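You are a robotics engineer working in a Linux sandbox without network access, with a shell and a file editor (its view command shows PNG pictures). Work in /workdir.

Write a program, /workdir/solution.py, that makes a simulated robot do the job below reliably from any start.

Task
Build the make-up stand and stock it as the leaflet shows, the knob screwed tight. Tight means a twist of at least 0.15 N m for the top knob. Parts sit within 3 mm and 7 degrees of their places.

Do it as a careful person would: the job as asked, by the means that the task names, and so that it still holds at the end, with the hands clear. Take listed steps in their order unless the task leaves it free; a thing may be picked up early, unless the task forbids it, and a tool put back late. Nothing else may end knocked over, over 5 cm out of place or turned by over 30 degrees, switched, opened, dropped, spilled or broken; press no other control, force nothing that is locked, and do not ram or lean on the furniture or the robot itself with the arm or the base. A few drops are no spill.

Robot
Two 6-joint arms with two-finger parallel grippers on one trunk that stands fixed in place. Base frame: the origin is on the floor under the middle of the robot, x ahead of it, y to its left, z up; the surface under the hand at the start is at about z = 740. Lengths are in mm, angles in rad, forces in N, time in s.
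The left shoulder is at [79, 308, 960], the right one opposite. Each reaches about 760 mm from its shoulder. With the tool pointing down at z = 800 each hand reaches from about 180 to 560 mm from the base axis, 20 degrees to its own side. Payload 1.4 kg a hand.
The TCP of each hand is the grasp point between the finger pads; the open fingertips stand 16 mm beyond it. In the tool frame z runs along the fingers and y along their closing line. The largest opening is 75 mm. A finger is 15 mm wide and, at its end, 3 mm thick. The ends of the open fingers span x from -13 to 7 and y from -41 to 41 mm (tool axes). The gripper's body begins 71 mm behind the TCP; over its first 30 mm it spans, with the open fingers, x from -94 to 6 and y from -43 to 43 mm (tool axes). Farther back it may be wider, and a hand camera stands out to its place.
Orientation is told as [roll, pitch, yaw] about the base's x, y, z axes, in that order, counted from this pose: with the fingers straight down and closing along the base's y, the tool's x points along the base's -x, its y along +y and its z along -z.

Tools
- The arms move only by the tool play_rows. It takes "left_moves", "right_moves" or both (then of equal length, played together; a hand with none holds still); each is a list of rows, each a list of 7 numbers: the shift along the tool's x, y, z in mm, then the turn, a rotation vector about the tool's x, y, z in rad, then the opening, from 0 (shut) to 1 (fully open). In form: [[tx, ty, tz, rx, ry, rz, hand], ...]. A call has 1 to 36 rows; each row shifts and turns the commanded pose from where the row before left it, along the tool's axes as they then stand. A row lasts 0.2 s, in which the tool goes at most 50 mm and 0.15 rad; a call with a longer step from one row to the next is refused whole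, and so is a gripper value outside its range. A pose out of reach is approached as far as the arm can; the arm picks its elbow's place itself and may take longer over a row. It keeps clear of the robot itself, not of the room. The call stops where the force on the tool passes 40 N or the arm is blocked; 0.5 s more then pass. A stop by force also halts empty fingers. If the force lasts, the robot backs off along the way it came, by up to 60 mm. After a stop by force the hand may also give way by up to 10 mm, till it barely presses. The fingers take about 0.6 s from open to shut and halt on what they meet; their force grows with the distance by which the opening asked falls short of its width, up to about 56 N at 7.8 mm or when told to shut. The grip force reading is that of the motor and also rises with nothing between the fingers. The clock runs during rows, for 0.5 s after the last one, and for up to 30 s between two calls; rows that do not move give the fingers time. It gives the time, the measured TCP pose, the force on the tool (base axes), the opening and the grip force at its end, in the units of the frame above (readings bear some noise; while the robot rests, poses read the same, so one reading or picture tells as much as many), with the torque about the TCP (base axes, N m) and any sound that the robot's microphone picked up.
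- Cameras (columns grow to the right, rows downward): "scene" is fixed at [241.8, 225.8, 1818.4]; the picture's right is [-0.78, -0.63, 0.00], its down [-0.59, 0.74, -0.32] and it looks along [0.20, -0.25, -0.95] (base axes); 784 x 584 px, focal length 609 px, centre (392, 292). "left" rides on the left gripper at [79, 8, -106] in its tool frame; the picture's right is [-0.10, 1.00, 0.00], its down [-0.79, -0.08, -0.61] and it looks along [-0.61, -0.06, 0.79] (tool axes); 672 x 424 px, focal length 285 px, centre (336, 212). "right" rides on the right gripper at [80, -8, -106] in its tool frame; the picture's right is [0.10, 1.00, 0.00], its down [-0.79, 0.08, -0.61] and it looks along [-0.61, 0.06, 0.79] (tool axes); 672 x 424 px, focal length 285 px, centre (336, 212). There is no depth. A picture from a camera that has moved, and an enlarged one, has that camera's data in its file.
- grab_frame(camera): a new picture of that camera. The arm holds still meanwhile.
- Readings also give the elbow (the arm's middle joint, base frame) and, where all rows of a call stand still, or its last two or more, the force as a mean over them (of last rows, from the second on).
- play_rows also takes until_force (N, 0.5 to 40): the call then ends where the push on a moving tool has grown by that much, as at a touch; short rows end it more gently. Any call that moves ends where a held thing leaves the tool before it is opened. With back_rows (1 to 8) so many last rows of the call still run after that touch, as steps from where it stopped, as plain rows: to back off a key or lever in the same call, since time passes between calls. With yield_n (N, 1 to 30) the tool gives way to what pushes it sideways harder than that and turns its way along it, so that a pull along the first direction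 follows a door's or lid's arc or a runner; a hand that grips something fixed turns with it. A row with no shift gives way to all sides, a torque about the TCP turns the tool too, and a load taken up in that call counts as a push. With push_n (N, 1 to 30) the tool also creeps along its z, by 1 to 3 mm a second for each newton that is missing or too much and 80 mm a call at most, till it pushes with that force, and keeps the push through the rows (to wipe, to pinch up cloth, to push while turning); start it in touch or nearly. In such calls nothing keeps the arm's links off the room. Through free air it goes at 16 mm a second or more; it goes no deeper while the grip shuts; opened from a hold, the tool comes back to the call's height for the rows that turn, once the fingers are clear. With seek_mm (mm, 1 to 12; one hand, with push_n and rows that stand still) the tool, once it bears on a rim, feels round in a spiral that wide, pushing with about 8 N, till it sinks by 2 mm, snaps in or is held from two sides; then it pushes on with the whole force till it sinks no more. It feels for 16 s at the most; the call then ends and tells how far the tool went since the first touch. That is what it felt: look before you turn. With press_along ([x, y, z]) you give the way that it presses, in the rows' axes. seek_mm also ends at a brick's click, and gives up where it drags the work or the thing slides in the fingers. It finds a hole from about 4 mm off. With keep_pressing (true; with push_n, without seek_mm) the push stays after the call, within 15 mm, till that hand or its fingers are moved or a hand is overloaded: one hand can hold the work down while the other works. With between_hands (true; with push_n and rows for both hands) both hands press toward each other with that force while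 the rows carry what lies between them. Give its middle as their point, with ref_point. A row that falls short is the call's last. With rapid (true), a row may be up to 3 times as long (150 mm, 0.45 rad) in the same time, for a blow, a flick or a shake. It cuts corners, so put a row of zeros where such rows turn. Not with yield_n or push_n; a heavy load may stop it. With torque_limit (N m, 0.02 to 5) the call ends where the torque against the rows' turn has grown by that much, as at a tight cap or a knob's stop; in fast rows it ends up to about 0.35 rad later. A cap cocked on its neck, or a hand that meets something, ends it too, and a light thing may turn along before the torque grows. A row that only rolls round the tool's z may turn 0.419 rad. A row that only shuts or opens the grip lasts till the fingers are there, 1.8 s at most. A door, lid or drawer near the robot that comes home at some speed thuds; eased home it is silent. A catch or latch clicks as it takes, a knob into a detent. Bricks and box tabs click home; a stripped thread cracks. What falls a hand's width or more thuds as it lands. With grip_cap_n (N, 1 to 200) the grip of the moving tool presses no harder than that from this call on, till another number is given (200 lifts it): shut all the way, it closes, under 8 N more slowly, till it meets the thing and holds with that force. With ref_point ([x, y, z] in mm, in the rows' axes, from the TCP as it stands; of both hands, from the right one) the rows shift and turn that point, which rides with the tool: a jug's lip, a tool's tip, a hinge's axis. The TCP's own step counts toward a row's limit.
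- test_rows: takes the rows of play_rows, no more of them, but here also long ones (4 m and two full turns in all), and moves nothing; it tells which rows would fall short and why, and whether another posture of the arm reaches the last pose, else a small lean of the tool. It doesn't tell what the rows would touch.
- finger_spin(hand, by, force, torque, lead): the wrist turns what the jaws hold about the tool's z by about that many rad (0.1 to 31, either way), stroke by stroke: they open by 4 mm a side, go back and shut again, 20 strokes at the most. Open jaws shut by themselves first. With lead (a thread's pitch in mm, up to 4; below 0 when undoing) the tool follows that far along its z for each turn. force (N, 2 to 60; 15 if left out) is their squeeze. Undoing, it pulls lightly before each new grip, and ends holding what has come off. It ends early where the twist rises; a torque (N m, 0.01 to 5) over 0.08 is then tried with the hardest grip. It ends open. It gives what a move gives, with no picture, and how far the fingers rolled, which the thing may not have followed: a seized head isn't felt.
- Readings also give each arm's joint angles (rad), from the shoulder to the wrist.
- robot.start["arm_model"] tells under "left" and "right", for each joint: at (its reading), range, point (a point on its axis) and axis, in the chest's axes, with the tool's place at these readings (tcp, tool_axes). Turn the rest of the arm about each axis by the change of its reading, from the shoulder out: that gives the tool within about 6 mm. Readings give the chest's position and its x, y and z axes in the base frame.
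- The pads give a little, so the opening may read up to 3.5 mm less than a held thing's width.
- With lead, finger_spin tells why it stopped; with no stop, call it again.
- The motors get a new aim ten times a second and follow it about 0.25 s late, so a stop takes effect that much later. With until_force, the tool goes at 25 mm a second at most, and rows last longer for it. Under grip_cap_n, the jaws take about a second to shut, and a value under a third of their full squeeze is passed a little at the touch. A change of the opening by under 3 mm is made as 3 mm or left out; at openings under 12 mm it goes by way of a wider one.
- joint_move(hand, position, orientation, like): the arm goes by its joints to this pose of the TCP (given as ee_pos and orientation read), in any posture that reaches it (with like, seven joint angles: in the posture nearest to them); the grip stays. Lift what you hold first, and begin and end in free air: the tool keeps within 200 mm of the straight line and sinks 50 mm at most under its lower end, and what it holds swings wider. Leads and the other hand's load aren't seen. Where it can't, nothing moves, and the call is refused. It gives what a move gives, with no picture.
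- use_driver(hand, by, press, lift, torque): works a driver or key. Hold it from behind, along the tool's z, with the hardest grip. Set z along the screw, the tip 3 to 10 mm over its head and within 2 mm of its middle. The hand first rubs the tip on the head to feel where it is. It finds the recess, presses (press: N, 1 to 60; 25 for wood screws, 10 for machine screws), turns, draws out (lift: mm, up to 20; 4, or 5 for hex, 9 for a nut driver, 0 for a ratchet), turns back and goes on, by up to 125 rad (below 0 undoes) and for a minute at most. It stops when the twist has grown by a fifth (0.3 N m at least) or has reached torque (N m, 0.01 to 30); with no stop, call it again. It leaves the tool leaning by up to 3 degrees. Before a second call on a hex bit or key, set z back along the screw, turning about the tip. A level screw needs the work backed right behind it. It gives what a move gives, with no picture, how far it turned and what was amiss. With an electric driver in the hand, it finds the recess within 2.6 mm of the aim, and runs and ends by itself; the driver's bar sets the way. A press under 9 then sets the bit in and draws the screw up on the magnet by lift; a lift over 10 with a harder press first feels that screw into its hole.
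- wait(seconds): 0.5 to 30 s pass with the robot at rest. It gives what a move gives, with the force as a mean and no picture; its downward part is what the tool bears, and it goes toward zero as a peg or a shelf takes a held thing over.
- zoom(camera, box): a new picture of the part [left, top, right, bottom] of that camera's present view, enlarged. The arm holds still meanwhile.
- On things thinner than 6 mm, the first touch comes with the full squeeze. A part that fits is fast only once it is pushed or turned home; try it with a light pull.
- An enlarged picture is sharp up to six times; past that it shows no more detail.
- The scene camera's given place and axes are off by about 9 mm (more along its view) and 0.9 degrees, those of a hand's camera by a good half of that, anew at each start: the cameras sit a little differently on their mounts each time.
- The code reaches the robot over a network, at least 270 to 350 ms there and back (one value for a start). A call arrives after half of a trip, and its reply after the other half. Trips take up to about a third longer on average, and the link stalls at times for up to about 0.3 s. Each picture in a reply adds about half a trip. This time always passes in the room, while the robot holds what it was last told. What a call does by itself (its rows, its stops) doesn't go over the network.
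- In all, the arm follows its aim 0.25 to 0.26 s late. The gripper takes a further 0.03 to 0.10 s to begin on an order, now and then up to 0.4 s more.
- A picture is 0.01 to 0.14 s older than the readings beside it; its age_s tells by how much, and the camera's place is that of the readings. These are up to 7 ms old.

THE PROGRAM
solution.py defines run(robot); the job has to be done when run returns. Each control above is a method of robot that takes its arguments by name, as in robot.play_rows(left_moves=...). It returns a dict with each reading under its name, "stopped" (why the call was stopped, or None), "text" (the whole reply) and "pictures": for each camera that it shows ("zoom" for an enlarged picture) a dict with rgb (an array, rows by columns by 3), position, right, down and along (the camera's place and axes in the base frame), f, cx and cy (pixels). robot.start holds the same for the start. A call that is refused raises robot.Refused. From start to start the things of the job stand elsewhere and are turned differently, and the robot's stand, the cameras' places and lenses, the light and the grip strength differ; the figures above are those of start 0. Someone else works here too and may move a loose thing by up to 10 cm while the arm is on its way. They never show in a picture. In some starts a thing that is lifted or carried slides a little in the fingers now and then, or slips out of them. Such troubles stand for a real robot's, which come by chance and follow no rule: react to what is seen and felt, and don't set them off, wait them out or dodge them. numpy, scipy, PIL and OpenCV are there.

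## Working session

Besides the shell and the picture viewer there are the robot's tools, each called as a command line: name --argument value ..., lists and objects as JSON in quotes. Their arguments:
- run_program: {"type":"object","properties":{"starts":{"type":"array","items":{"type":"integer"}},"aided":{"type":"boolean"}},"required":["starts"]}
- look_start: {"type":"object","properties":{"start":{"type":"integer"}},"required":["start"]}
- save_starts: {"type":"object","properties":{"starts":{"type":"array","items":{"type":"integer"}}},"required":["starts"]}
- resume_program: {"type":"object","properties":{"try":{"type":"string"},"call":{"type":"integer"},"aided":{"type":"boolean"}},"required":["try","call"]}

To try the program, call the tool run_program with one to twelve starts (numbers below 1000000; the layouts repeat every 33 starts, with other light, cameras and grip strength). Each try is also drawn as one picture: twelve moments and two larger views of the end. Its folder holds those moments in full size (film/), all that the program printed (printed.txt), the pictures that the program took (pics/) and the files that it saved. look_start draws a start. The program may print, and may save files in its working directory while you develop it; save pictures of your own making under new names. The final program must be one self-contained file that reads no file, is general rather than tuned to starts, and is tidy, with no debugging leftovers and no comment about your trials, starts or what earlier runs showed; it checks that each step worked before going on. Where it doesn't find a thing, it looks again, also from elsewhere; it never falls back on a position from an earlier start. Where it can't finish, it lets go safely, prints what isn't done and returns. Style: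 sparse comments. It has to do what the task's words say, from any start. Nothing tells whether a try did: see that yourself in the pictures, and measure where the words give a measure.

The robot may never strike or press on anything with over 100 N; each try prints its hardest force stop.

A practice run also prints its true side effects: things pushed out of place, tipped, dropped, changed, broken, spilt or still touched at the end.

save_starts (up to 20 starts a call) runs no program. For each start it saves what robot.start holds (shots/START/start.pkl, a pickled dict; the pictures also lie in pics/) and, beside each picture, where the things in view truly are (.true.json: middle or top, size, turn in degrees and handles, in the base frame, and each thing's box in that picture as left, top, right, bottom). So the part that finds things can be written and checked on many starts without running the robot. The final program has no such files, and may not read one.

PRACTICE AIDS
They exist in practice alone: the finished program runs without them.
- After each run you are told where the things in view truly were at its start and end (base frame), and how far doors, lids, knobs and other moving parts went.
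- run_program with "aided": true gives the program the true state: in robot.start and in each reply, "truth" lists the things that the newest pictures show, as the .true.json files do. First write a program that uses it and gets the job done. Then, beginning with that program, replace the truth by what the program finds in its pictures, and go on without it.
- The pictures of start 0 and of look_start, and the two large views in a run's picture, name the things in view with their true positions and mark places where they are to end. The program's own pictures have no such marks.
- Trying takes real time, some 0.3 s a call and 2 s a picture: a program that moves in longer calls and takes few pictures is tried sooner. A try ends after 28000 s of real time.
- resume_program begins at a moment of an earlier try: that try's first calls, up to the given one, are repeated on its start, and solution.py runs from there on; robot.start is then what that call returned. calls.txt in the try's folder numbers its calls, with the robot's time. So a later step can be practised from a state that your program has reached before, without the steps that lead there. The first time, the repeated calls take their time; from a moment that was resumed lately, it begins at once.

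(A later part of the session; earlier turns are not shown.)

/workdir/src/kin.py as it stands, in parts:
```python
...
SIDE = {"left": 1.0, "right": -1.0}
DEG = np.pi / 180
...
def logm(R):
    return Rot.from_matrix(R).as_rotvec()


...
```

```bash
cd /workdir && cat src/kin.py src/vis.py
```

```text
from collections import namedtuple

import numpy as np
from scipy.spatial.transform import Rotation as Rot

DOWN = np.diag([-1.0, 1.0, -1.0])
UP = np.array([0.0, 0.0, 1.0])
SIDE = {"left": 1.0, "right": -1.0}
DEG = np.pi / 180


def about(axis, a):
    i, j = (axis + 1) % 3, (axis + 2) % 3
    R = np.zeros(np.shape(a) + (3, 3))
    R[..., axis, axis] = 1
    R[..., i, i] = R[..., j, j] = np.cos(a)
    R[..., j, i] = np.sin(a)
    R[..., i, j] = -R[..., j, i]
    return R


def rx(a):
    return about(0, a)


def ry(a):
    return about(1, a)


def rz(a):
    return about(2, a)


def pose(R=None, p=(0, 0, 0)):
    R = np.eye(3) if R is None else R
    T = np.zeros(np.broadcast_shapes(R.shape[:-2], np.shape(p)[:-1]) + (4, 4))
    T[..., :3, :3], T[..., :3, 3], T[..., 3, 3] = R, p, 1
    return T


def inv(T):
    R = np.swapaxes(T[..., :3, :3], -1, -2)
    return pose(R, -(R @ T[..., :3, 3:])[..., 0])


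def apply(T, pts):
    if T.ndim == 2:
        return np.asarray(pts, float) @ T[:3, :3].T + T[:3, 3]
    return np.asarray(pts, float) @ np.swapaxes(T[..., :3, :3], -1, -2) + T[..., None, :3, 3]


def expm(v):
    return Rot.from_rotvec(np.array(v)).as_matrix()


def logm(R):
    return Rot.from_matrix(R).as_rotvec()


def nudge(T, x):
    x = np.asarray(x, float)
    return T @ pose(expm(x[..., 3:]), x[..., :3])


def offset(A, B):
    D = inv(A) @ B
    return np.concatenate([D[..., :3, 3], logm(D[..., :3, :3])], -1)


def raised(T, height):
    return pose(None, np.multiply.outer(height, UP)) @ T


def heading(T):
    return np.arctan2(T[..., 1, 0], T[..., 0, 0])


def tilt(T):
    return np.arccos(np.clip(T[..., 2, 2], -1, 1))


def norm(v):
    return np.linalg.norm(v, axis=-1)


def wrap(a, period=2 * np.pi):
    return (a + period / 2) % period - period / 2


def tool_axes(yaw, lean):
    """Fingers leaning forward by lean from straight down, closing along a level line."""
    return rz(yaw) @ ry(-np.asarray(lean)) @ DOWN


def read_pose(reply, hand):
    r, p, y = reply[hand + "_orientation"]
    return pose(rz(y) @ ry(p) @ rx(r) @ DOWN, reply[hand + "_ee_pos"])


LOW = np.array([-2.58, -1.535, 0.035, -1.535, 0.035, -2.059])
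HIGH = np.array([3.01, 2.059, 3.054, 1.535, 3.106, 2.059])
UPPER, FORE, WRIST, HAND, OFFSET = 264.0, np.hypot(245.0, 60.0), 74.0, 166.25, 44.0
CRANK = np.arctan2(60.0, 245.0)


def shoulder(hand):
    return np.array([60, 300 * SIDE[hand], 960])


def forward(hand, q):
    """Frames of the six joints' links and of the tool."""
    s, q = SIDE[hand], np.moveaxis(np.asarray(q), -1, 0)
    T1 = pose(rz(-s * q[0]), shoulder(hand))
    T2 = T1 @ pose(ry(q[1]), (20, 0, 0))
    T3 = T2 @ pose(ry(q[2] - np.pi / 2), (0, 0, UPPER))
    T4 = T3 @ pose(ry(q[3]), (245, 0, 60))
    T5 = T4 @ pose(rz(s * (q[4] - np.pi / 2)), (WRIST, 0, 0))
    T6 = T5 @ pose(rx(-s * q[5]))
    return [T1, T2, T3, T4, T5, T6, T6 @ pose(ry(np.pi / 2), (HAND, 0, -OFFSET))]


def solve(hand, T):
    """Joint angles for tool poses (elbow up) and their least distance from a limit; below 0 is out of reach."""
    s = SIDE[hand]
    w = T[..., :3, 3] - HAND * T[..., :3, 2] - OFFSET * T[..., :3, 0] - shoulder(hand)
    turn = np.arctan2(w[..., 1], w[..., 0])
    R = rz(-turn) @ T[..., :3, :3]
    swing = np.arcsin(np.clip(R[..., 1, 2], -1, 1))
    pitch = np.arctan2(-R[..., 2, 2], R[..., 0, 2])
    roll = rz(-swing) @ ry(-pitch) @ R @ ry(-np.pi / 2)
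    a = norm(w[..., :2]) - 20 - WRIST * np.cos(pitch)
    b = w[..., 2] + WRIST * np.sin(pitch)
    d = np.hypot(a, b)
    bend = np.arccos(np.clip((d * d - UPPER ** 2 - FORE ** 2) / (2 * UPPER * FORE), -1, 1))
    q1 = np.arctan2(a, b) - np.arctan2(FORE * np.sin(bend), UPPER + FORE * np.cos(bend))
    q2 = bend + CRANK
    q = np.stack([-s * turn, q1, q2, pitch - q1 - q2 + np.pi / 2, np.pi / 2 + s * swing,
                  -s * np.arctan2(roll[..., 2, 1], roll[..., 1, 1])], -1)
    return q, np.minimum(np.minimum(q - LOW, HIGH - q).min(-1), (UPPER + FORE - d) / 100)
import cv2
import numpy as np
from kin import *

CHANNELS = {"light": (1 / 3, 1 / 3, 1 / 3), "green": (-1, 2, -1), "red": (1.2, -1.2, 0), "gold": (0.6, 0.6, -1.2)}
NAMES = list(CHANNELS)
# Ranges of brightness, red over green and green over blue.
TINTS = {"white": ((1.15, 9), (-0.1, 0.1), (-0.1, 0.1)), "pink": ((0.25, 9), (0.09, 0.6), (-0.1, 0.16)),
         "red": ((0, 1.2), (0.5, 9), (-0.2, 0.18)), "navy": ((0, 0.6), (-0.25, 0.15), (-9, -0.05)),
         "gold": ((0.2, 9), (0.04, 0.45), (0.17, 9)), "green": ((0.15, 9), (-9, -0.07), (0.03, 9))}


class View:
    """One picture with its lens; T is the camera's given pose, mask marks what the robot hides."""

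    def __init__(self, pic, white=None):
        self.rgb = np.asarray(pic["rgb"])
        self.h, self.w = self.rgb.shape[:2]
        self.f = float(pic["f"])
        self.c = np.array([pic["cx"], pic["cy"]], float) - 0.5
        axes = np.array([pic["right"], pic["down"], pic["along"]], float).T
        self.T = pose(Rot.from_matrix(axes).as_matrix(), pic["position"])
        self.mask = np.zeros((self.h, self.w), np.uint8)
        img = self.rgb.astype(np.float32)
        if white is None:
            px = img[::4, ::4].reshape(-1, 3)
            px = px[px.sum(1) >= np.median(px.sum(1))]
            white = np.median(px / (px.mean(1, keepdims=True) + 1), 0) + 1e-3
        self.white = white
        self.img = img / np.float32(white)
        small = cv2.resize(self.img.mean(2), None, fx=0.125, fy=0.125, interpolation=cv2.INTER_AREA)
        self.level = cv2.resize(cv2.GaussianBlur(small, (0, 0), 2.5), (self.w, self.h)) + 10
        self.grey = np.median(small) + 1
        self.cache = {}

    def project(self, pts):
        pts = np.asarray(pts, float)
        return pts[..., :2] / np.maximum(pts[..., 2:], 1.0) * self.f + self.c

    def ray(self, uv):
        uv = np.asarray(uv, float)
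        return np.concatenate([(uv - self.c) / self.f, np.ones(uv.shape[:-1] + (1,))], -1)

    def shows(self, pts, margin=3, masked=True):
        u, v = self.project(pts).T
        ok = (pts[:, 2] > 15) & (u > margin) & (v > margin) & (u < self.w - 1 - margin) & (v < self.h - 1 - margin)
        if masked:
            ok[ok] = self.mask[v[ok].round().astype(int), u[ok].round().astype(int)] == 0
        return ok

    def cover(self, pts, grow):
        """Masks the hull of these points, widened by grow mm."""
        pts = pts[pts[:, 2] > 10]
        if len(pts) > 2:
            hull = cv2.convexHull(np.clip(self.project(pts), -9000, 9000).astype(np.int32))
            cv2.fillConvexPoly(self.mask, hull, 1)
            cv2.polylines(self.mask, [hull], True, 1, int(2 * grow * self.f / np.median(pts[:, 2])) + 3)

    def slopes(self, k, blur):
        if (k, blur) not in self.cache:
            img = cv2.GaussianBlur(self.img @ np.float32(CHANNELS[NAMES[k]]), (0, 0), blur)
            self.cache[k, blur] = cv2.merge(
                [cv2.Sobel(img, cv2.CV_32F, *d) * (blur * 2.5 / 8) / self.level for d in ((1, 0), (0, 1))])
        return self.cache[k, blur]


def sample(img, uv):
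    uv = uv.astype(np.float32)
    return cv2.remap(img, uv[..., 0], uv[..., 1], cv2.INTER_LINEAR, borderMode=cv2.BORDER_CONSTANT)


def table(n, *cols):
    return np.hstack([np.broadcast_to(np.atleast_2d(c), (n, np.atleast_2d(c).shape[1])) for c in cols]).astype(float)


class Shape:
    """Solids, and edges across which a colour channel falls (sign 1), rises (-1) or just changes (0)."""

    def __init__(self, channel="light", sign=1, period=None, soft=0.0):
        self.tubes, self.boxes, self.flanks = [], [], []
        self.marks, self.corners = np.zeros((0, 11)), np.zeros((0, 15))
        self.period, self.soft, self.rough, self.patches = period, soft, None, []
        self.ink(channel, sign)

    def ink(self, channel, sign=1):
        self.pen = (NAMES.index(channel), sign)

    def edge(self, pts, along, out, face, fillet):
        """With a second face, the edge counts only where it forms the outline."""
        if face is None:
            self.marks = np.vstack([self.marks, table(len(pts), pts, along, out, self.pen)])
        else:
            self.corners = np.vstack([self.corners, table(len(pts), pts, along, out, self.pen, face, fillet)])

    def circle(self, r, z, out=1, face=None, fillet=0.0, at=(0, 0), n=None):
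        n = n or int(np.clip(r * 1.5, 24, 90))
        a = (np.arange(n) + 0.5) * 2 * np.pi / n
        u = np.c_[np.cos(a), np.sin(a), 0 * a]
        self.edge(u * r + (*at, z), np.cross(UP, u), u * out if np.isscalar(out) else out + 1e-3 * u,
                  face and face * UP, fillet)

    def line(self, a, b, out, n=5, face=None, fillet=0.0):
        a, b = np.asarray(a, float), np.asarray(b, float)
        t = np.linspace(0.12, 0.88, n)[:, None]
        self.edge(a + t * (b - a), (b - a) / np.linalg.norm(b - a), out, face, fillet)

    def square(self, half, z, out=1):
        for k in range(4):
            R = rz(k * np.pi / 2)
            self.line(R @ (half, -half, z), R @ (half, half, z), R[:, 0] * out, 7)

    def tube(self, r, z0, z1, bore=0.0, at=(0, 0)):
        self.tubes.append((*at, z0, z1, r, bore))

    def cup(self, r, z, bore, at=(0, 0)):
        self.tube(r, 0, z, bore, at)
        self.circle(r, z, at=at)
        self.circle(bore, z, -1, at=at)

    def drum(self, r, z0, z1, foot=None, head=None, n=10):
        """A round solid with its flanks, and the outline of each end for which a fillet is given."""
        self.tube(r, z0, z1)
        self.flanks.append((z0 + 0.12 * (z1 - z0), z1 - 0.12 * (z1 - z0), r, self.pen, n))
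        for z, face, fillet in ((z0, -1, foot), (z1, 1, head)):
            if fillet is not None:
                self.circle(r, z, face=face, fillet=fillet, n=max(28, int(r * 1.5)))

    def box(self, middle, half, R=None):
        self.boxes.append((pose(R, middle), np.asarray(half, float)))

    def block(self, middle, half, fillet=0.0, gap=5.0, foot=True):
        """A box with its outline."""
        self.box(middle, half)
        E = np.eye(3)
        for i, j, k in ((0, 1, 2), (1, 2, 0), (2, 0, 1)):
            for a, b in ((1, 1), (1, -1), (-1, 1), (-1, -1)):
                p = middle + a * half[j] * E[j] + b * half[k] * E[k]
                if foot or p[2] >= middle[2]:
                    self.line(p - half[i] * E[i], p + half[i] * E[i], a * E[j], max(3, int(2 * half[i] / gap + 0.3)),
                              b * E[k], fillet)

    def patch(self, tint, r, z0, z1=None):
        """Colour of a round side from z0 to z1, or of a level top at z0."""
        u = rz(np.arange(16) * np.pi / 8)[:, :, 0]
        if z1 is None:
            self.patches.append((tint, np.vstack([u * r, u * r / 2]) + z0 * UP, np.tile(UP, (32, 1))))
        else:
            self.patches.append((tint, np.vstack([u * r + z * UP for z in np.linspace(z0, z1, 4)]), np.tile(u, (4, 1))))

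    def outline(self, eye):
        """Rows of point, direction, outward, channel and sign as seen from eye, and which of them exist."""
        C = self.corners
        a, b, fillet = C[:, 6:9], C[:, 11:14], C[:, 14:]
        n = np.cross(C[:, 3:6], eye - C[:, :3] + fillet * (a + b))
        n *= np.sign((n * (a + b)).sum(1, keepdims=True)) / (np.linalg.norm(n, axis=1, keepdims=True) + 1e-9)
        rows = [self.marks, np.c_[C[:, :3] + fillet * (n - a - b), C[:, 3:6], n, C[:, 9:11]]]
        for z0, z1, r, pen, count in self.flanks:
            for side in (-1, 1):
                turn = np.arctan2(eye[1], eye[0]) + side * np.arccos(min(r / (np.hypot(*eye[:2]) + 1e-9), 1.0))
                u = rz(turn)[:, 0]
                rows.append(table(count, u * r + np.linspace(z0, z1, count)[:, None] * UP, UP, u, pen))
        E = np.vstack(rows)
        real = np.ones(len(E), bool)
        real[len(self.marks):][:len(C)] = np.minimum((n * a).sum(1), (n * b).sum(1)) > 0
        return E, real

    def hides(self, pts, eye, grow=0.0):
        d = eye - pts
        length = np.linalg.norm(d, axis=1)
        d = d / length[:, None]
        d = np.where(np.abs(d) < 1e-9, 1e-9, d)
        hit = np.zeros(len(pts), bool)
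        for T, half in self.boxes:
            p, v = (pts - T[:3, 3]) @ T[:3, :3], d @ T[:3, :3] + 1e-12
            a, b = (-half - grow - p) / v, (half + grow - p) / v
            hit |= np.minimum(np.maximum(a, b).min(1), length) - np.maximum(np.minimum(a, b).max(1), 0) > 0.4
        flat = d[:, 0] ** 2 + d[:, 1] ** 2
        for x, y, z0, z1, r, bore in self.tubes:
            p = pts[:, :2] - (x, y)
            mid = -(p * d[:, :2]).sum(1) / flat
            miss = (p * p).sum(1) - mid ** 2 * flat
            a, b = (z0 - grow - pts[:, 2]) / d[:, 2], (z1 + grow - pts[:, 2]) / d[:, 2]
            lo, hi = np.maximum(np.minimum(a, b), 0), np.minimum(np.maximum(a, b), length)

            def chord(radius):
                w = np.sqrt(np.maximum(radius ** 2 - miss, 0) / flat)
                return np.maximum(np.minimum(hi, mid + w) - np.maximum(lo, mid - w), 0)

            hit |= chord(r + grow - 0.15) - (chord(bore - grow) if bore else 0) > 0.4
        return hit

    def distance(self, pts):
        """Signed distance from the solids."""
        best = np.full(len(pts), np.inf)
        gaps = [np.abs((pts - T[:3, 3]) @ T[:3, :3]) - half for T, half in self.boxes]
        for x, y, z0, z1, r, bore in self.tubes:
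            rho = np.hypot(pts[:, 0] - x, pts[:, 1] - y)
            gaps.append(np.c_[np.maximum(rho - r, bore - rho if bore else -r), np.maximum(z0 - pts[:, 2], pts[:, 2] - z1)])
        for g in gaps:
            best = np.minimum(best, np.linalg.norm(np.maximum(g, 0), axis=1) + np.minimum(g.max(1), 0))
        return best


def seen_edges(view, shape, T, screens=()):
    """Edges of a shape at T (camera axes) that nothing hides."""
    eye = inv(T)[:3, 3]
    E, real = shape.outline(eye)
    E = E[real & view.shows(apply(T, E[:, :3]))]
    E = E[~shape.hides(E[:, :3], eye, -shape.soft)]
    for other, U, grow in screens:
        if len(E):
            E = E[~other.hides(apply(inv(U) @ T, E[:, :3]), inv(U)[:3, 3], grow)]
    return E


def colour(view, shape, T, screens=()):
    """How well the picture shows the shape's colours, from 0 to 1."""
    eye, shares = inv(T)[:3, 3], []
    for tint, pts, out in shape.patches:
        P = apply(T, pts)
        ok = view.shows(P) & (((eye - pts) * out).sum(1) > 0.25 * norm(eye - pts)) & ~shape.hides(pts, eye, -1.0)
        for other, U, grow in screens:
            ok &= ~other.hides(apply(inv(U), P), inv(U)[:3, 3], grow)
        if ok.sum() >= 4:
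            r, g, b = sample(view.img, view.project(P[ok])[:, None])[:, 0].T
            mean = (r + g + b) / 3
            values = (mean / view.grey, (r - g) / (mean + 8), (g - b) / (mean + 8))
            shares.append(np.all([(lo < v) & (v < hi) for v, (lo, hi) in zip(values, TINTS[tint])], 0).mean())
    return np.mean(shares) if shares else 0.5 if shape.patches else 1.0


def in_picture(view, E, T):
    P = apply(T, E[:, :3])
    uv = view.project(P)
    along = view.project(P + 0.1 * E[:, 3:6] @ T[:3, :3].T) - uv
    out = view.project(P + 0.1 * E[:, 6:9] @ T[:3, :3].T) - uv
    n = np.c_[-along[:, 1], along[:, 0]] / (np.linalg.norm(along, axis=1, keepdims=True) + 1e-9)
    return P, uv, n * np.where((n * out).sum(1) < 0, -1, 1)[:, None]


def strength(view, E, n, uv, blur):
    """How much each edge shows at the pixels uv (edges by trials), from 0 to 1."""
    out = np.zeros(uv.shape[:2], np.float32)
    for k in np.unique(E[:, 9]).astype(int):
        m = E[:, 9] == k
        g = sample(view.slopes(k, blur), uv[m])
        nx, ny, sign = (a.astype(np.float32)[:, None] for a in (n[m, 0], n[m, 1], E[m, 10]))
        fall = -(g[..., 0] * nx + g[..., 1] * ny)
        fall = np.where(sign == 0, np.abs(fall), np.maximum(fall * sign, 0))
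        fall *= (fall ** 2 / (g[..., 0] ** 2 + g[..., 1] ** 2 + 1e-6)) ** 2
        out[m] = fall / (fall + 0.12)
    return out


def match(view, E, T, reach, blur):
    """For each edge the offset of the best nearby step in the picture along its normal, and its weight."""
    P, uv, n = in_picture(view, E, T)
    step = blur * 0.7
    s = np.arange(-np.ceil(reach / step) - 1, np.ceil(reach / step) + 2) * step
    g = strength(view, E, n, uv[:, None] + n[:, None] * s[:, None], blur)
    a, b, c = g[:, :-2], g[:, 1:-1], g[:, 2:]
    peak = np.where((b >= a) & (b > c), b, 0) * np.exp(-(s[1:-1] / reach) ** 2)
    i, k = np.arange(len(E)), peak.argmax(1)
    a, b, c = a[i, k], b[i, k], c[i, k]
    off = s[1:-1][k] + step * np.clip(0.5 * (a - c) / np.minimum(a - 2 * b + c, -1e-9), -0.5, 0.5)
    return P, uv, n, off, np.where(peak[i, k] > 0.05, b, 0)


def pixel_rates(view, P, n):
    """Pixels along n for each mm that the points P shift (camera axes)."""
    return np.c_[n, -(n * P[:, :2]).sum(1) / P[:, 2]] * (view.f / P[:, 2:])


Fit = namedtuple("Fit", "T quality count info")


def fit(views, shape, T, prior, sigma, screens=(), reaches=(8, 5, 3, 2, 2)):
    """Pose of a shape (camera axes) from its edges; sigma tells how far it may be off prior, in its own axes."""
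    W = np.diag(1 / np.asarray(sigma, float) ** 2) if np.ndim(sigma) == 1 else np.linalg.inv(sigma)
    for reach in reaches:
        found = []
        for view in views:
            E = seen_edges(view, shape, T, screens)
            if len(E):
                P, uv, n, off, w = match(view, E, T, reach, 1.0 if reach <= 4 else 1.6)
                found.append((view, E, n, uv + n * off[:, None], w))
        if not found:
            return Fit(T, 0.0, 0, np.zeros((6, 6)))
        for _ in range(3):
            H, g, good = np.zeros((6, 6)), W @ offset(T, prior), []
            for view, E, n, goal, w in found:
                P = apply(T, E[:, :3])
                r = ((goal - view.project(P)) * n).sum(1)
                J = pixel_rates(view, P, n) @ T[:3, :3]
                J = np.c_[J, np.cross(E[:, :3], J)]
                k = w / (1 + (r / (0.4 * reach)) ** 2) ** 2 / (0.4 * reach) ** 2
                H += J.T @ (J * k[:, None])
                g += J.T @ (k * r)
                good.append((np.abs(r) < 1.2 + 0.15 * view.f / P[:, 2]) & (w > 0.15))
            T = nudge(T, np.linalg.solve(H + W, g))
    good = np.concatenate(good)
    return Fit(T, good.mean(), len(good), H)


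def search(view, shape, poses, reach, screens=(), step=2.0, most=200):
    """Slides each pose over the picture by up to reach pixels; gives (score, pose), best first."""
    s = np.arange(-np.ceil(reach / step), np.ceil(reach / step) + 1) * step
    shifts = np.stack(np.meshgrid(s, s), -1).reshape(-1, 2)
    results = []
    for T in poses:
        E = seen_edges(view, shape, T, screens)
        if len(E) < 8:
            continue
        E = E[np.linspace(0, len(E) - 1, min(len(E), most)).astype(int)]
        P, uv, n = in_picture(view, E, T)
        score = strength(view, E, n, uv[:, None] + shifts, max(1.0, 0.6 * step)).sum(0) / (len(E) + 6)
        k = score.argmax()
        centre = P.mean(0)
        moved = T.copy()
        moved[:3, 3] += view.ray(view.project(centre) + shifts[k]) * centre[2] - centre
        results.append((float(score[k]), moved))
    return sorted(results, key=lambda r: -r[0])


def scan(view, shape, camera, low, high, z, yaws=(0.0,), step=2.0, most=90):
    """Tries a shape all over a level rectangle; gives (score, pose in the world), best first."""
    V, results = inv(camera), []
    blocks = [(np.asarray(low, float), np.asarray(high, float))]
    while blocks:
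        low, high = blocks.pop()
        middle = np.r_[(low + high) / 2, z]
        far = np.linalg.norm(middle - camera[:3, 3])
        k = (high - low).argmax()
        if high[k] - low[k] > max(0.16 * far, 30):
            blocks += [(low, np.where(np.arange(2) == k, middle[:2], high)), (np.where(np.arange(2) == k, middle[:2], low), high)]
            continue
        pitch = step * far / view.f
        xs, ys = (np.arange(a + pitch / 2, b + pitch / 2, pitch) for a, b in zip(low, high))
        grid = np.stack(np.meshgrid(xs, ys, [z], indexing="ij"), -1).reshape(-1, 3)
        shifts = ((grid - middle) @ V[:3, :3].T).astype(np.float32)
        for yaw in yaws:
            T = V @ pose(rz(yaw), middle)
            E, real = shape.outline(inv(T)[:3, 3])
            E = E[real & (apply(T, E[:, :3])[:, 2] > 20)]
            E = E[~shape.hides(E[:, :3], inv(T)[:3, 3], -shape.soft)]
            if len(E) < 8 or not view.shows(apply(T, E[:, :3]), -60, False).any():
                continue
            E = E[np.linspace(0, len(E) - 1, min(len(E), most)).astype(int)]
            P, _, n = in_picture(view, E, T)
            uv = view.project(P[:, None] + shifts)
            clear = sample(1 - view.mask, uv)
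            score = (strength(view, E, n, uv, max(1.0, 0.6 * step)) * clear).sum(0) / (0.7 * clear.sum(0) + 0.3 * len(E))
            score = score.reshape(len(xs), len(ys)).astype(np.float32)
            peaks = np.flatnonzero(score >= cv2.dilate(score, np.ones((7, 7), np.uint8)))
            for i in peaks[np.argsort(-score.flat[peaks])][:4]:
                results.append((float(score.flat[i]), pose(rz(yaw), grid[i])))
    return sorted(results, key=lambda r: -r[0])
```

```bash
cd /workdir && cat src/shapes.py src/draw.py src/dev.py solution.py
```

```text
from vis import *

TABLE = 740.0
QUARTER = np.pi / 2


def large_tier(detail=True):
    s = Shape(period=QUARTER if detail else None)
    s.tube(88, 0, 4)
    s.cup(88, 20, 84)
    if not detail:
        return s
    s.rough = large_tier(False)
    s.box((0, 0, 10), (13, 13, 10))
    s.square(12.8, 20.3)
    s.square(6.4, 20.3, -1)
    for k in range(4):
        R = rz(k * QUARTER)
        s.cup(23.1, 9, 20.15, (R @ rz(np.pi / 4) @ (56, 0, 0))[:2])
        for a, b in ((13, 26.2), (67.7, 84)):
            for side in (-1, 1):
                s.box(R @ ((a + b) / 2, side * 4.7, 9), ((b - a) / 2, 1.8, 9), R)
                s.line(R @ (a, side * 6.6, 20.4), R @ (b, side * 6.6, 20.4), R[:, 1] * side, 4)
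                s.line(R @ (a, side * 2.9, 17.9), R @ (b, side * 2.9, 17.9), -R[:, 1] * side, 4)
    return s


def small_tier(detail=True):
    s = Shape(period=QUARTER if detail else None)
    s.tube(73, 0, 4)
    s.circle(73, 4)
    if not detail:
        return s
    s.rough = small_tier(False)
    s.box((0, 0, 13), (14, 14, 13))
    s.square(13.9, 26)
    s.square(6.3, 26, -1)
    for k in range(8):
        r, bore = (14.3, 11.0) if k % 2 else (17.85, 14.5)
        s.cup(r, 17.5, bore, (rz(k * np.pi / 4) @ (53, 0, 0))[:2])
    return s


def base(detail=True):
    s = Shape("light", 0, QUARTER if detail else None, soft=0.6)
    s.drum(65, 0, 12, foot=1, head=1, n=3)
    s.ink("gold")
    s.drum(3.9, 118, 132, head=1, n=6)
    s.patch("gold", 6, 25, 110)
    if detail:
        s.rough = base(False)
        s.block(np.array((0, 0, 65)), (5.8, 5.8, 53), 0.5, 3)
    else:
        s.drum(7, 12, 118, n=40)
    return s


def jar():
    s = Shape("red", soft=1)
    s.drum(19.3, 0, 24.3, foot=2)
    s.circle(19.6, 24.3, UP)
    s.ink("light")
    s.drum(19.55, 24.3, 38, head=2, n=5)
    s.circle(18.9, 37.6, n=20)
    s.patch("white", 15, 38)
    s.patch("pink", 19.3, 6, 20)
    return s


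def varnish():
    s = Shape("red", soft=1)
    s.drum(13.3, 0, 34, foot=2, head=3)
    s.circle(8.3, 35.4, UP)
    s.ink("light", 0)
    s.drum(8.2, 34, 68, head=1, n=7)
    s.patch("white", 5, 68)
    s.patch("red", 13.3, 18, 31)
    s.patch("red", 11.5, 34.5)
    return s


def lipstick():
    s = Shape("light", -1, soft=1)
    s.drum(10.05, 0, 72, foot=1, head=1.5, n=18)
    s.ink("gold")
    s.circle(10.2, 23.1, -UP)
    s.circle(10.2, 28.9, UP)
    s.patch("navy", 10, 36, 66)
    s.patch("navy", 7, 72)
    return s


def knob():
    s = Shape("gold", soft=1)
    s.drum(10.7, 0, 17, foot=0.5, n=6)
    s.drum(14.2, 17, 30, head=2.5, n=6)
    s.patch("gold", 14.2, 19, 27)
    s.patch("gold", 10, 30)
    return s


def panel():
    s = Shape("green", period=np.pi, soft=0.6)
    s.block(38 * UP, (34.55, 2.4, 38), 1)
    return s


RACK_SLOTS = [pose(None, (0, 38 * (k - 1.5), 8)) for k in range(4)]


def rack(full=False):
    s = Shape("gold", period=np.pi, soft=0.6)
    s.block(4 * UP, (29.8, 70, 4), 0.5)
    for slot in RACK_SLOTS:
        s.ink("light", 0)
        for side in (-1, 1):
            s.box(slot[:3, 3] + (0, side * 6.1, 3), (30, 2.7, 11))
            for y, out in ((3.4, -1), (8.8, 1)):
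                s.line(*apply(slot, [(-30, side * y, 14), (30, side * y, 14)]), (0, side * out, 0), 6)
        if full:
            s.ink("green")
            s.block(slot[:3, 3] + 38 * UP, (34.55, 2.4, 38), 1, foot=False)
    return s


def leaflet():
    s = Shape("light", 1, 2 * np.pi)
    R = ry(0.455)
    s.box(R @ (10, 0, 152), (10, 208, 156), R)
    s.line((0, -270, 0), (0, 270, 0), -R[:, 2], 40)
    s.ink("light", 0)
    for side in (-1, 1):
        s.line(R @ (0, side * 204, -30), R @ (0, side * 204, 330), (0, side, 0), 25)
    return s


SHAPES = {"large tier": large_tier(), "small tier": small_tier(), "base": base(), "jar": jar(), "varnish": varnish(),
          "lipstick": lipstick(), "knob": knob(), "panel": panel(), "rack": rack(), "leaflet": leaflet()}
FULL_RACK = rack(True)

# One finger, along the tool's z: thickness, and x of the back edge. The front edge stays near x = 7.
FINGER_Z = np.array([-66, -50, -40, -30, -22, -15, -8, 0, 7, 13, 16.0])
FINGER_THICK = np.array([26, 20.56, 16.54, 12.47, 9.21, 6.36, 5.08, 3.75, 2.55, 1.6, 1.5])
FINGER_BACK = np.array([-94, -64, -51, -42.4, -36, -30.4, -24.8, -18.45, -12.3, -7, -4.0])


def finger_outline(gap):
    s = Shape("light", -1)
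    for side in (-1, 1):
        front = np.c_[7.2 - 0.012 * FINGER_Z, side * (gap / 2 + FINGER_THICK), FINGER_Z][1:-1]
        back = np.c_[FINGER_BACK, side * (gap / 2 + np.maximum(-FINGER_Z, 0) / 26), FINGER_Z][3:-1]
        for pts, out in ((front, (0, side, 0)), (back, (-1, 0, 0))):
            for a, b in zip(pts, pts[1:]):
                s.line(a, b, out, 4)
        s.line((4.6, side * (gap / 2 + 0.3), 16), (4.6, side * (gap / 2 + 1.3), 16), UP, 6)
    return s


def finger_hulls(gap):
    """Convex pieces of the gripper as its own camera sees it."""
    hulls = [np.array([(x, y, z) for x in (8, -90) for y in (-45, 45) for z in (-58, -100)], float)]
    for side in (-1, 1):
        for part in (slice(0, 6), slice(5, 11)):
            z, t, back = FINGER_Z[part], FINGER_THICK[part], FINGER_BACK[part]
            front = np.where(z > 14, 4.6, 7.5)
            hulls.append(np.vstack([np.c_[x, side * (gap / 2 + y), z] for x, y in ((front, 0 * t), (front, t), (back, 0 * t))]))
    return hulls


def gripper_balls(gap):
    """Rows of place and radius that fill the fingers, the gripper's body and its camera."""
    z = np.r_[16, 13, 10, 7, 4:-31:-4, -34:-67:-6]
    thick, back = np.interp(z, FINGER_Z, FINGER_THICK), np.interp(z, FINGER_Z, FINGER_BACK)
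    rows = []
    for zk, t, b in zip(z, thick, back):
        for x in np.linspace(b, 7 if zk < 14 else 4.6, 3 if zk > 0 else 5):
            rows += [(x, side * (gap / 2 + y), zk, 0) for side in (-1, 1) for y in ((t,) if t < 3 else (0, t))]
    rows += [(x, y, zk, 14) for x in np.linspace(-82, -6, 5) for y in np.linspace(-40, 40, 5) for zk in (-76, -95)]
    rows += [(x, 0, -120, 16) for x in (10, 28, 46, 64)] + [(84, y, -112, 21) for y in (-8, 8)]
    return np.array(rows, float)


# For each link, rows of place and radius.
LINK_BALLS = {1: [(0, 0, z, 52) for z in np.linspace(-20, UPPER, 7)],
              2: [(x, 0, min(x, 60), 44) for x in np.linspace(0, 245, 8)],
              3: [(20, 0, 20, 40), (74, 0, 55, 40), (74, 0, 0, 40)],
              5: [(30, 0, 0, 38), (60, 0, 0, 42)]}


def link_balls(frames):
    return (np.concatenate([apply(frames[k], np.array(b)[:, :3]) for k, b in LINK_BALLS.items()], -2),
            np.array([row[3] for b in LINK_BALLS.values() for row in b], float))
from vis import *
def overlay(view,items,scale=1,base=None):
    img=cv2.resize(view.rgb[:,:,::-1],None,fx=scale,fy=scale,interpolation=cv2.INTER_CUBIC) if base is None else base
    img=np.ascontiguousarray(img)
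    for it in items:
        shape,T=it[:2];screens=it[2] if len(it)>2 else ()
        E=seen_edges(view,shape,T,screens)
        if not len(E): continue
        P,uv,n,off,w=match(view,E,T,2,1.0)
        for p,o,k in zip(uv,off,w):
            q=((p+0.5)*scale-0.5)*16
            cv2.circle(img,(int(q[0]),int(q[1])),18,(0,255,0) if abs(o)<1.2 and k>0.12 else (0,0,255),-1,cv2.LINE_AA,4)
    return img
import pickle,os,time
from kin import *
np.set_printoptions(precision=2,suppress=True,linewidth=170)
class Dev:
    def __init__(s,robot):
        s.r=robot;s.cmd={h:read_pose(robot.start,h) for h in SIDE};s.grip={h:1.0 for h in SIDE};s.last=robot.start
        s.log=[];s.f=open('log.txt','w');s.n=0
    def p(s,*a): print(*a,file=s.f,flush=True)
    def rows(s,h,Ts,step=40,turn=0.13):
        C=s.cmd[h];out=[]
        for T in Ts:
            rv=logm(C[:3,:3].T@T[:3,:3]);d=T[:3,3]-C[:3,3]
            n=max(1,int(np.ceil(max(np.linalg.norm(d)/step,np.linalg.norm(rv)/turn))));R=C[:3,:3]
            for i in range(n):
                out.append([float(x) for x in(*(R.T@d/n),*(rv/n),s.grip[h])]);R=R@expm(rv/n)
            C=T
        return out
    def go(s,h,*Ts,tag='',step=40,still=0,**kw):
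        rows=s.rows(h,Ts,step)+[[0,0,0,0,0,0,s.grip[h]]]*still
        for k in range(0,len(rows),36):
            r=s.r.play_rows(**{h+'_moves':rows[k:k+36]},**kw)
        T=s.cmd[h]=Ts[-1];M=read_pose(r,h);s.last=r
        s.p(tag,h,'t',r['time_s'],'pos',M[:3,3],'err',M[:3,3]-T[:3,3],'rot',np.degrees(logm(M[:3,:3]@T[:3,:3].T)),'F',r[h+'_ft_force'],'gap',r[h+'_finger_gap'],r[h+'_finger_force'],r['stopped'])
        s.log.append(dict(kind='go',hand=h,tag=tag,cmd=T,reply={k:v for k,v in r.items() if k!='pictures'}))
        return r
    def shot(s,cam,box=None,tag=''):
        r=s.r.grab_frame(camera=cam) if box is None else s.r.zoom(camera=cam,box=[int(x) for x in box])
        pic=r['pictures'][cam if box is None else 'zoom']
        s.log.append(dict(kind='pic',cam=cam,tag=tag,pic=pic,reply={k:v for k,v in s.last.items() if k!='pictures'},own={k:v for k,v in r.items() if k!='pictures'}))
        return pic
    def box(s,pic,p,rad):
        d=np.array(p)-pic['position'];z=d@pic['along'];u=pic['cx']+pic['f']*(d@pic['right'])/z;v=pic['cy']+pic['f']*(d@pic['down'])/z
        H,W=pic['rgb'].shape[:2];r=min(rad*pic['f']/z,H/2);w=r*W/H
        u=np.clip(u,w,W-w);v=np.clip(v,r,H-r)
        return [u-w,v-r,u+w,v+r]
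    def save(s): pickle.dump(s.log,open('log.pkl','wb'))
import sys;sys.path.insert(0,'/workdir/src')
from dev import *
B=np.array([.1,.4,.5,.6,.55,.65])*DEG
def run(robot):
    d=Dev(robot);rng=np.random.default_rng(1);out=[]
    home={h:pose(tool_axes(0,25*DEG),(490,220*SIDE[h],860)) for h in SIDE}
    for h in SIDE: d.go(h,raised(home[h],60),home[h],still=2)
    d.p(robot.test_rows(left_moves=[[0,0,0,0,0,0,1]])['text'])
    d.p(robot.test_rows(left_moves=[[0,0,600,0,0,0,1]])['text'])
    last=d.last
    def play(Q):
        rows={}
        for h in SIDE:
            Ts=forward(h,np.array(Q[h]))[-1];C=np.array([d.cmd[h],*Ts[:-1]]);rows[h+'_moves']=np.c_[offset(C,Ts),np.ones(len(Ts))].tolist();d.cmd[h]=Ts[-1]
        return robot.play_rows(**rows)
    for k in range(14):
        for m in 'ABCDE':
            down=k>=9;goal={};Q={}
            if down:
                last=play({h:[solve(h,raised(home[h],z))[0] for z in(5,10,10)] for h in SIDE})
            for h in SIDE:
                goal[h]=pose(None,rng.uniform(-1,1,3)*(2,2,1))@home[h];q1=solve(h,goal[h])[0];q0=solve(h,read_pose(last,h))[0]
                n=5 if down else 2;lead=np.clip(solve(h,d.cmd[h])[0]-q0,-B,B);qs=[]
                for i in range(n):
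                    lead=np.clip(lead+15*(q1-q0)/n,-B,B);qs.append(q0+(q1-q0)*(i+1)/n+(lead if m in'BC' else 0))
                if m in'AB': qs+=[qs[-1]]*3
                if m=='C': qs+=[qs[-1]]*3+[q1]
                if m=='D': qs+=[q1+B*a for a in(2.6,-2.4,2.2,-2,1.8,-1.5,1.2,0)]
                if m=='E': qs+=[q1+B*a for a in(1.8,1.8,-1.6,-1.6,1.3,1.3,-1.1,-1.1,0)]
                Q[h]=qs
            prev=last;last=play(Q);out.append((m,down,goal,{h:read_pose(prev,h) for h in SIDE},{h:read_pose(last,h) for h in SIDE},dict(d.cmd)))
    pickle.dump(out,open('fine.pkl','wb'))
    h='left';d.go(h,raised(home[h],80),still=3)
    T=raised(home[h],85);M=T[:3,:3]@DOWN;y,p,r=Rot.from_matrix(M).as_euler('ZYX')
    r=robot.joint_move(hand=h,position=T[:3,3].tolist(),orientation=[r,p,y]);d.p(r['text'][:700]);d.cmd[h]=T
    d.go(h,T,still=3)
    for x in(30,-60,60,-30):
        T=pose(None,(x,x/2,0))@T;d.go(h,T,step=10,still=4)
```

```bash
cd /workdir && cat > tmp/g1.py <<'E'
import sys;sys.path.insert(0,'src')
from dev import *
for s in (0,17):
    out=pickle.load(open(f'runs/009_start{s}/fine.pkl','rb'))
    for down in (False,True):
        for m in 'ABCDE':
            E=[];R=[]
            for mm,dn,goal,prev,read,cmd in out:
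                if mm==m and dn==down:
                    for h in SIDE:
                        E.append(read[h][:3,3]-goal[h][:3,3]);R.append(logm(read[h][:3,:3]@goal[h][:3,:3].T)/DEG)
            E=np.array(E);R=np.array(R)
            Ec=np.vstack([E[0::2]-E[0::2].mean(0),E[1::2]-E[1::2].mean(0)])
            print(s,down,m,'meanL',E[0::2].mean(0),'meanR',E[1::2].mean(0),'sd',Ec.std(0),'rot rms',np.sqrt((R**2).mean(0)))
E
python3 tmp/g1.py
```

```text
0 False A meanL [ 0.23  0.05 -0.29] meanR [-0.25  0.33  0.61] sd [1.36 0.81 1.18] rot rms [0.09 0.31 0.21]
0 False B meanL [-0.4  -0.29 -0.81] meanR [0.47 0.36 0.85] sd [2.09 0.69 1.34] rot rms [0.15 0.29 0.2 ]
0 False C meanL [-0.51  0.05 -0.91] meanR [0.36 0.45 0.22] sd [1.47 0.67 1.16] rot rms [0.13 0.28 0.17]
0 False D meanL [-0.55 -0.12 -1.17] meanR [-0.99 -0.09 -0.77] sd [0.87 0.6  1.03] rot rms [0.09 0.25 0.13]
0 False E meanL [0.92 0.08 0.34] meanR [0.35 0.16 1.1 ] sd [1.45 0.83 1.23] rot rms [0.12 0.26 0.14]
0 True A meanL [-1.31  0.28 -0.57] meanR [-1.29 -0.19  1.38] sd [0.44 0.55 0.47] rot rms [0.08 0.31 0.21]
0 True B meanL [-2.45  0.49 -4.99] meanR [-2.62 -0.45 -2.89] sd [0.35 0.76 0.52] rot rms [0.13 0.56 0.22]
0 True C meanL [-1.72  0.01 -4.09] meanR [-0.78 -0.19 -0.66] sd [0.98 0.58 0.84] rot rms [0.11 0.45 0.12]
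0 True D meanL [-0.87 -0.37 -2.21] meanR [-1.13  0.09  0.44] sd [0.77 0.6  1.24] rot rms [0.07 0.3  0.12]
0 True E meanL [-0.22 -0.38 -1.54] meanR [0.59 1.02 0.93] sd [1.02 0.74 0.85] rot rms [0.12 0.26 0.19]
17 False A meanL [-0.77 -0.05 -0.31] meanR [0.63 0.5  0.63] sd [1.06 0.8  1.17] rot rms [0.13 0.31 0.22]
17 False B meanL [-0.61  0.17 -0.69] meanR [-0.27 -0.11 -0.06] sd [2.31 0.6  1.68] rot rms [0.15 0.38 0.17]
17 False C meanL [-0.07 -0.3  -0.62] meanR [-0.25 -0.18 -0.46] sd [0.84 0.52 0.86] rot rms [0.13 0.21 0.17]
17 False D meanL [-0.91  0.42 -1.13] meanR [-0.35 -0.2  -0.38] sd [1.24 0.65 1.17] rot rms [0.11 0.27 0.19]
17 False E meanL [ 0.37 -0.32  0.82] meanR [1.12 0.54 0.94] sd [0.97 0.88 0.91] rot rms [0.12 0.31 0.16]
17 True A meanL [-1.89 -0.66  0.31] meanR [-0.83  0.29  1.42] sd [0.58 0.51 0.59] rot rms [0.13 0.43 0.17]
17 True B meanL [-2.61  0.57 -3.79] meanR [-1.44 -0.03 -1.97] sd [0.37 0.6  1.09] rot rms [0.15 0.55 0.23]
17 True C meanL [-1.76 -0.01 -2.41] meanR [-0.16  0.65 -1.34] sd [0.88 0.55 0.82] rot rms [0.12 0.47 0.09]
17 True D meanL [-1.35 -1.13 -2.09] meanR [-1.03  0.75 -1.18] sd [1.33 0.62 0.97] rot rms [0.11 0.43 0.16]
17 True E meanL [ 1.16 -0.84  1.1 ] meanR [1.37 0.98 0.51] sd [0.92 0.72 1.18] rot rms [0.18 0.25 0.09]
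```

```bash
cd /workdir && nproc && free -g | head -2
cat tmp/mont.py tmp/e1.py; sed -n 1,60p tmp/c9.py; python3 - <<'E'
import json,glob
for s in range(20):
    t=json.load(open(glob.glob(f'/workdir/shots/{s}/pics/*scene.true.json')[0]))
    if s==0: print(str(t)[:700])
E
```

```text
2
               total        used        free      shared  buff/cache   available
Mem:               3           0           3           0           0           3
import sys,cv2,numpy as np
def montage(files,out,cols=2,scale=1.0):
    ims=[cv2.imread(f) if isinstance(f,str) else f for f in files]
    ims=[cv2.resize(i,None,fx=scale,fy=scale,interpolation=cv2.INTER_AREA) if scale!=1 else i for i in ims]
    h=max(i.shape[0] for i in ims);w=max(i.shape[1] for i in ims)
    rows=(len(ims)+cols-1)//cols
    M=np.zeros((rows*h,cols*w,3),np.uint8)
    for k,i in enumerate(ims):
        M[k//cols*h:k//cols*h+i.shape[0],k%cols*w:k%cols*w+i.shape[1]]=i
    cv2.imwrite(out,M)
if __name__=='__main__':
    montage(sys.argv[4:],sys.argv[1],int(sys.argv[2]),float(sys.argv[3]))
import sys;sys.path.insert(0,'/workdir/src');sys.path.insert(0,'/workdir/tmp')
from shapes import *
import pickle,json,time
from draw import overlay
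from mont import montage
np.set_printoptions(precision=2,suppress=True,linewidth=170)
NM={'jar':'night cream jar','varnish':'nail varnish bottle','lipstick':'navy lipstick'}
for s in (0,3,5,15,18):
    d=pickle.load(open(f'../shots/{s}/start.pkl','rb'));v=View(d['pictures']['scene'])
    tr=json.load(open(f'../shots/{s}/pics/000_scene.true.json'))['things']
    print('start',s)
    for k in ('large tier','small tier','base','jar','varnish','lipstick','knob'):
        t=time.time();sh=SHAPES[k].rough or SHAPES[k]
        c=scan(v,sh,v.T,(230,-680),(860,680),740);keep=[]
        for sc,W in c:
            if all(np.linalg.norm(W[:2,3]-U[:2,3])>18 for _,U in keep): keep.append((sc,W))
            if len(keep)==(7 if k in NM else 3): break
        o=[]
        for sc,W in keep:
            T=inv(v.T)@W;f=fit([v],sh,T,T,[5,5,5,.01,.01,.001],reaches=(3,2,2))
            tt=[x for x in tr if x['name']==NM.get(k,k) and np.linalg.norm(np.array(x['centre'][:2])-W[:2,3])<35]
            o.append(f"{sc:.2f}/{f.quality:.2f}{'*' if tt else ''}")
        print(' ',k,'%.1fs'%(time.time()-t),' '.join(o))
from shapecal import *
log=pickle.load(open('/workdir/runs/006_start0/log.pkl','rb'))
ims=[]
for e in log:
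    if e['kind']=='go': tag=e['tag'];continue
    if tag=='fing':
        print(e['cam'],e['pic']['f'],e['reply']['left_finger_gap'],e['reply']['right_finger_gap'])
        ims.append(cv2.LUT(e['pic']['rgb'][:,:,::-1].copy(),(255*(np.arange(256)/255)**.6).astype(np.uint8)))
montage(ims[:8],'a.png',2)
{'time_s': 0.0, 'things': [{'name': 'large tier', 'centre': [543.0, 198.0, 750.0], 'size': [176.0, 176.0, 20.0], 'yaw': 12.0, 'tilt': 0, 'foot_top_z': [740.0, 760.0], 'box': [218, 326, 319, 426]}, {'name': 'small tier', 'centre': [520.0, -185.0, 753.0], 'size': [146.0, 146.0, 26.0], 'yaw': -90.0, 'tilt': 0, 'foot_top_z': [740.0, 766.0], 'box': [376, 199, 451, 268]}, {'name': 'divider panel', 'centre': [490.0, 382.0, 786.0], 'size': [69.0, 5.0, 76.0], 'yaw': -97.0, 'tilt': 0, 'foot_top_z': [748.0, 824.0], 'box': [188, 460, 235, 493]}, {'name': 'night cream jar', 'centre': [361.0, 344.0, 759.0], 'size': [39.0, 39.0, 38.0], 'yaw': -86.0, 'tilt': 0, 'foot_top_z': [740.0, 778.0], 'box': [275, 499
```

View /workdir/tmp/m1.png

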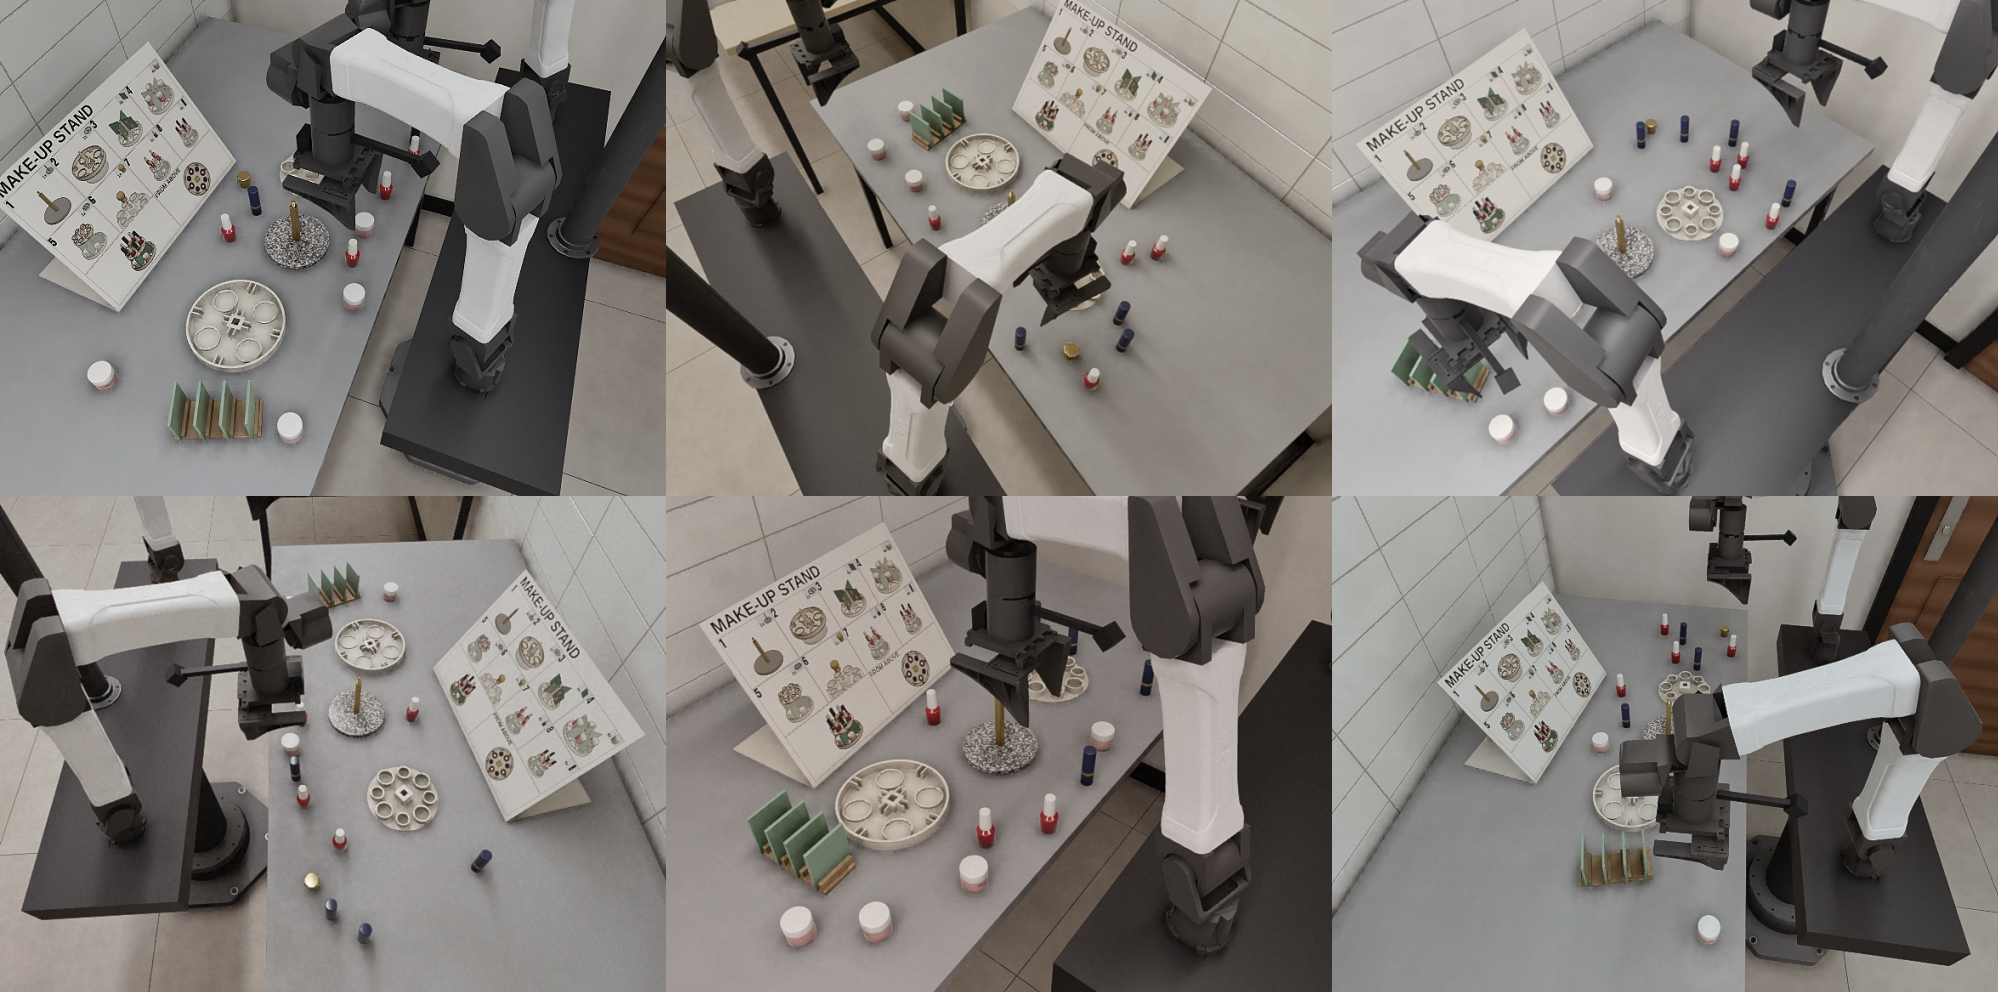

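```bash
cd /workdir && df -h . | tail -1 && python3 --version && cat runs/005_start0/pics/$(ls runs/005_start0/pics | grep json | head -1) | head -c 900; echo; python3 - <<'E'
import json,glob,pickle
for s in range(20):
    t=json.load(open(glob.glob(f'/workdir/shots/{s}/pics/*scene.true.json')[0]))
    print({x['foot_top_z'][0] for x in t['things']},end='')
d=pickle.load(open('shots/0/start.pkl','rb'));print();print({k:v for k,v in d['pictures']['left'].items() if k!='rgb'})
log=pickle.load(open('runs/007_start0/log.pkl','rb'))
for e in log:
    if e['kind']=='go' and e['reply']['stopped']: print(e['reply']['stopped'],'|',e['reply']['text'][:300])
E
```

```text
/dev/vda        252G  1.9G   80G   3% /
Python 3.13.15
{"position": [213.4, 419.6, 1068.6], "right": [0.0865, 0.9963, 0.0046], "down": [0.7948, -0.0717, 0.6026], "along": [0.6006, -0.0484, -0.7981], "f": 284.6, "cx": 336.0, "cy": 212.0, "age_s": 0.044}
{740.0, 748.0}{740.0, 748.0}{740.0, 748.0}{740.0, 748.0}{740.0, 748.0}{740.0, 748.0}{740.0, 748.0}{740.0, 748.0}{740.0, 748.0}{740.0, 748.0}{740.0, 748.0}{740.0, 748.0}{740.0, 748.0}{740.0, 748.0}{740.0, 748.0}{740.0, 748.0}{740.0, 748.0}{740.0, 748.0}{740.0, 748.0}{740.0, 748.0}
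{'position': array([ 213.4,  419.6, 1068.6]), 'right': array([0.0865, 0.9963, 0.0046]), 'down': array([ 0.7948, -0.0717,  0.6026]), 'along': array([ 0.6006, -0.0484, -0.7981]), 'f': 284.6, 'cx': 336.0, 'cy': 212.0, 'age_s': 0.044}
stopped in row 12 (left hand): the force on the tool changed by as much as was asked; the commanded pose now lies on the row's line, as far along as the tool got | time_s: 62.3
left_ee_pos: [420.2, 469.1, 756.2]
left_orientation: [-0.01, -0.005, -0.01]
left_ft_force: [-5.3, -2.4, 1.3]
left_ft_torque: [-0.05, 0.0, -0.02]
left_finger_gap: 0.0
left_finger_force: 39.3
left_joint angles: [-0.4, 0.878, 0.0, 1.485, 0.78, 1.56, -0.41]
left_elbow: [265.1, 386.8, 1129.1
```

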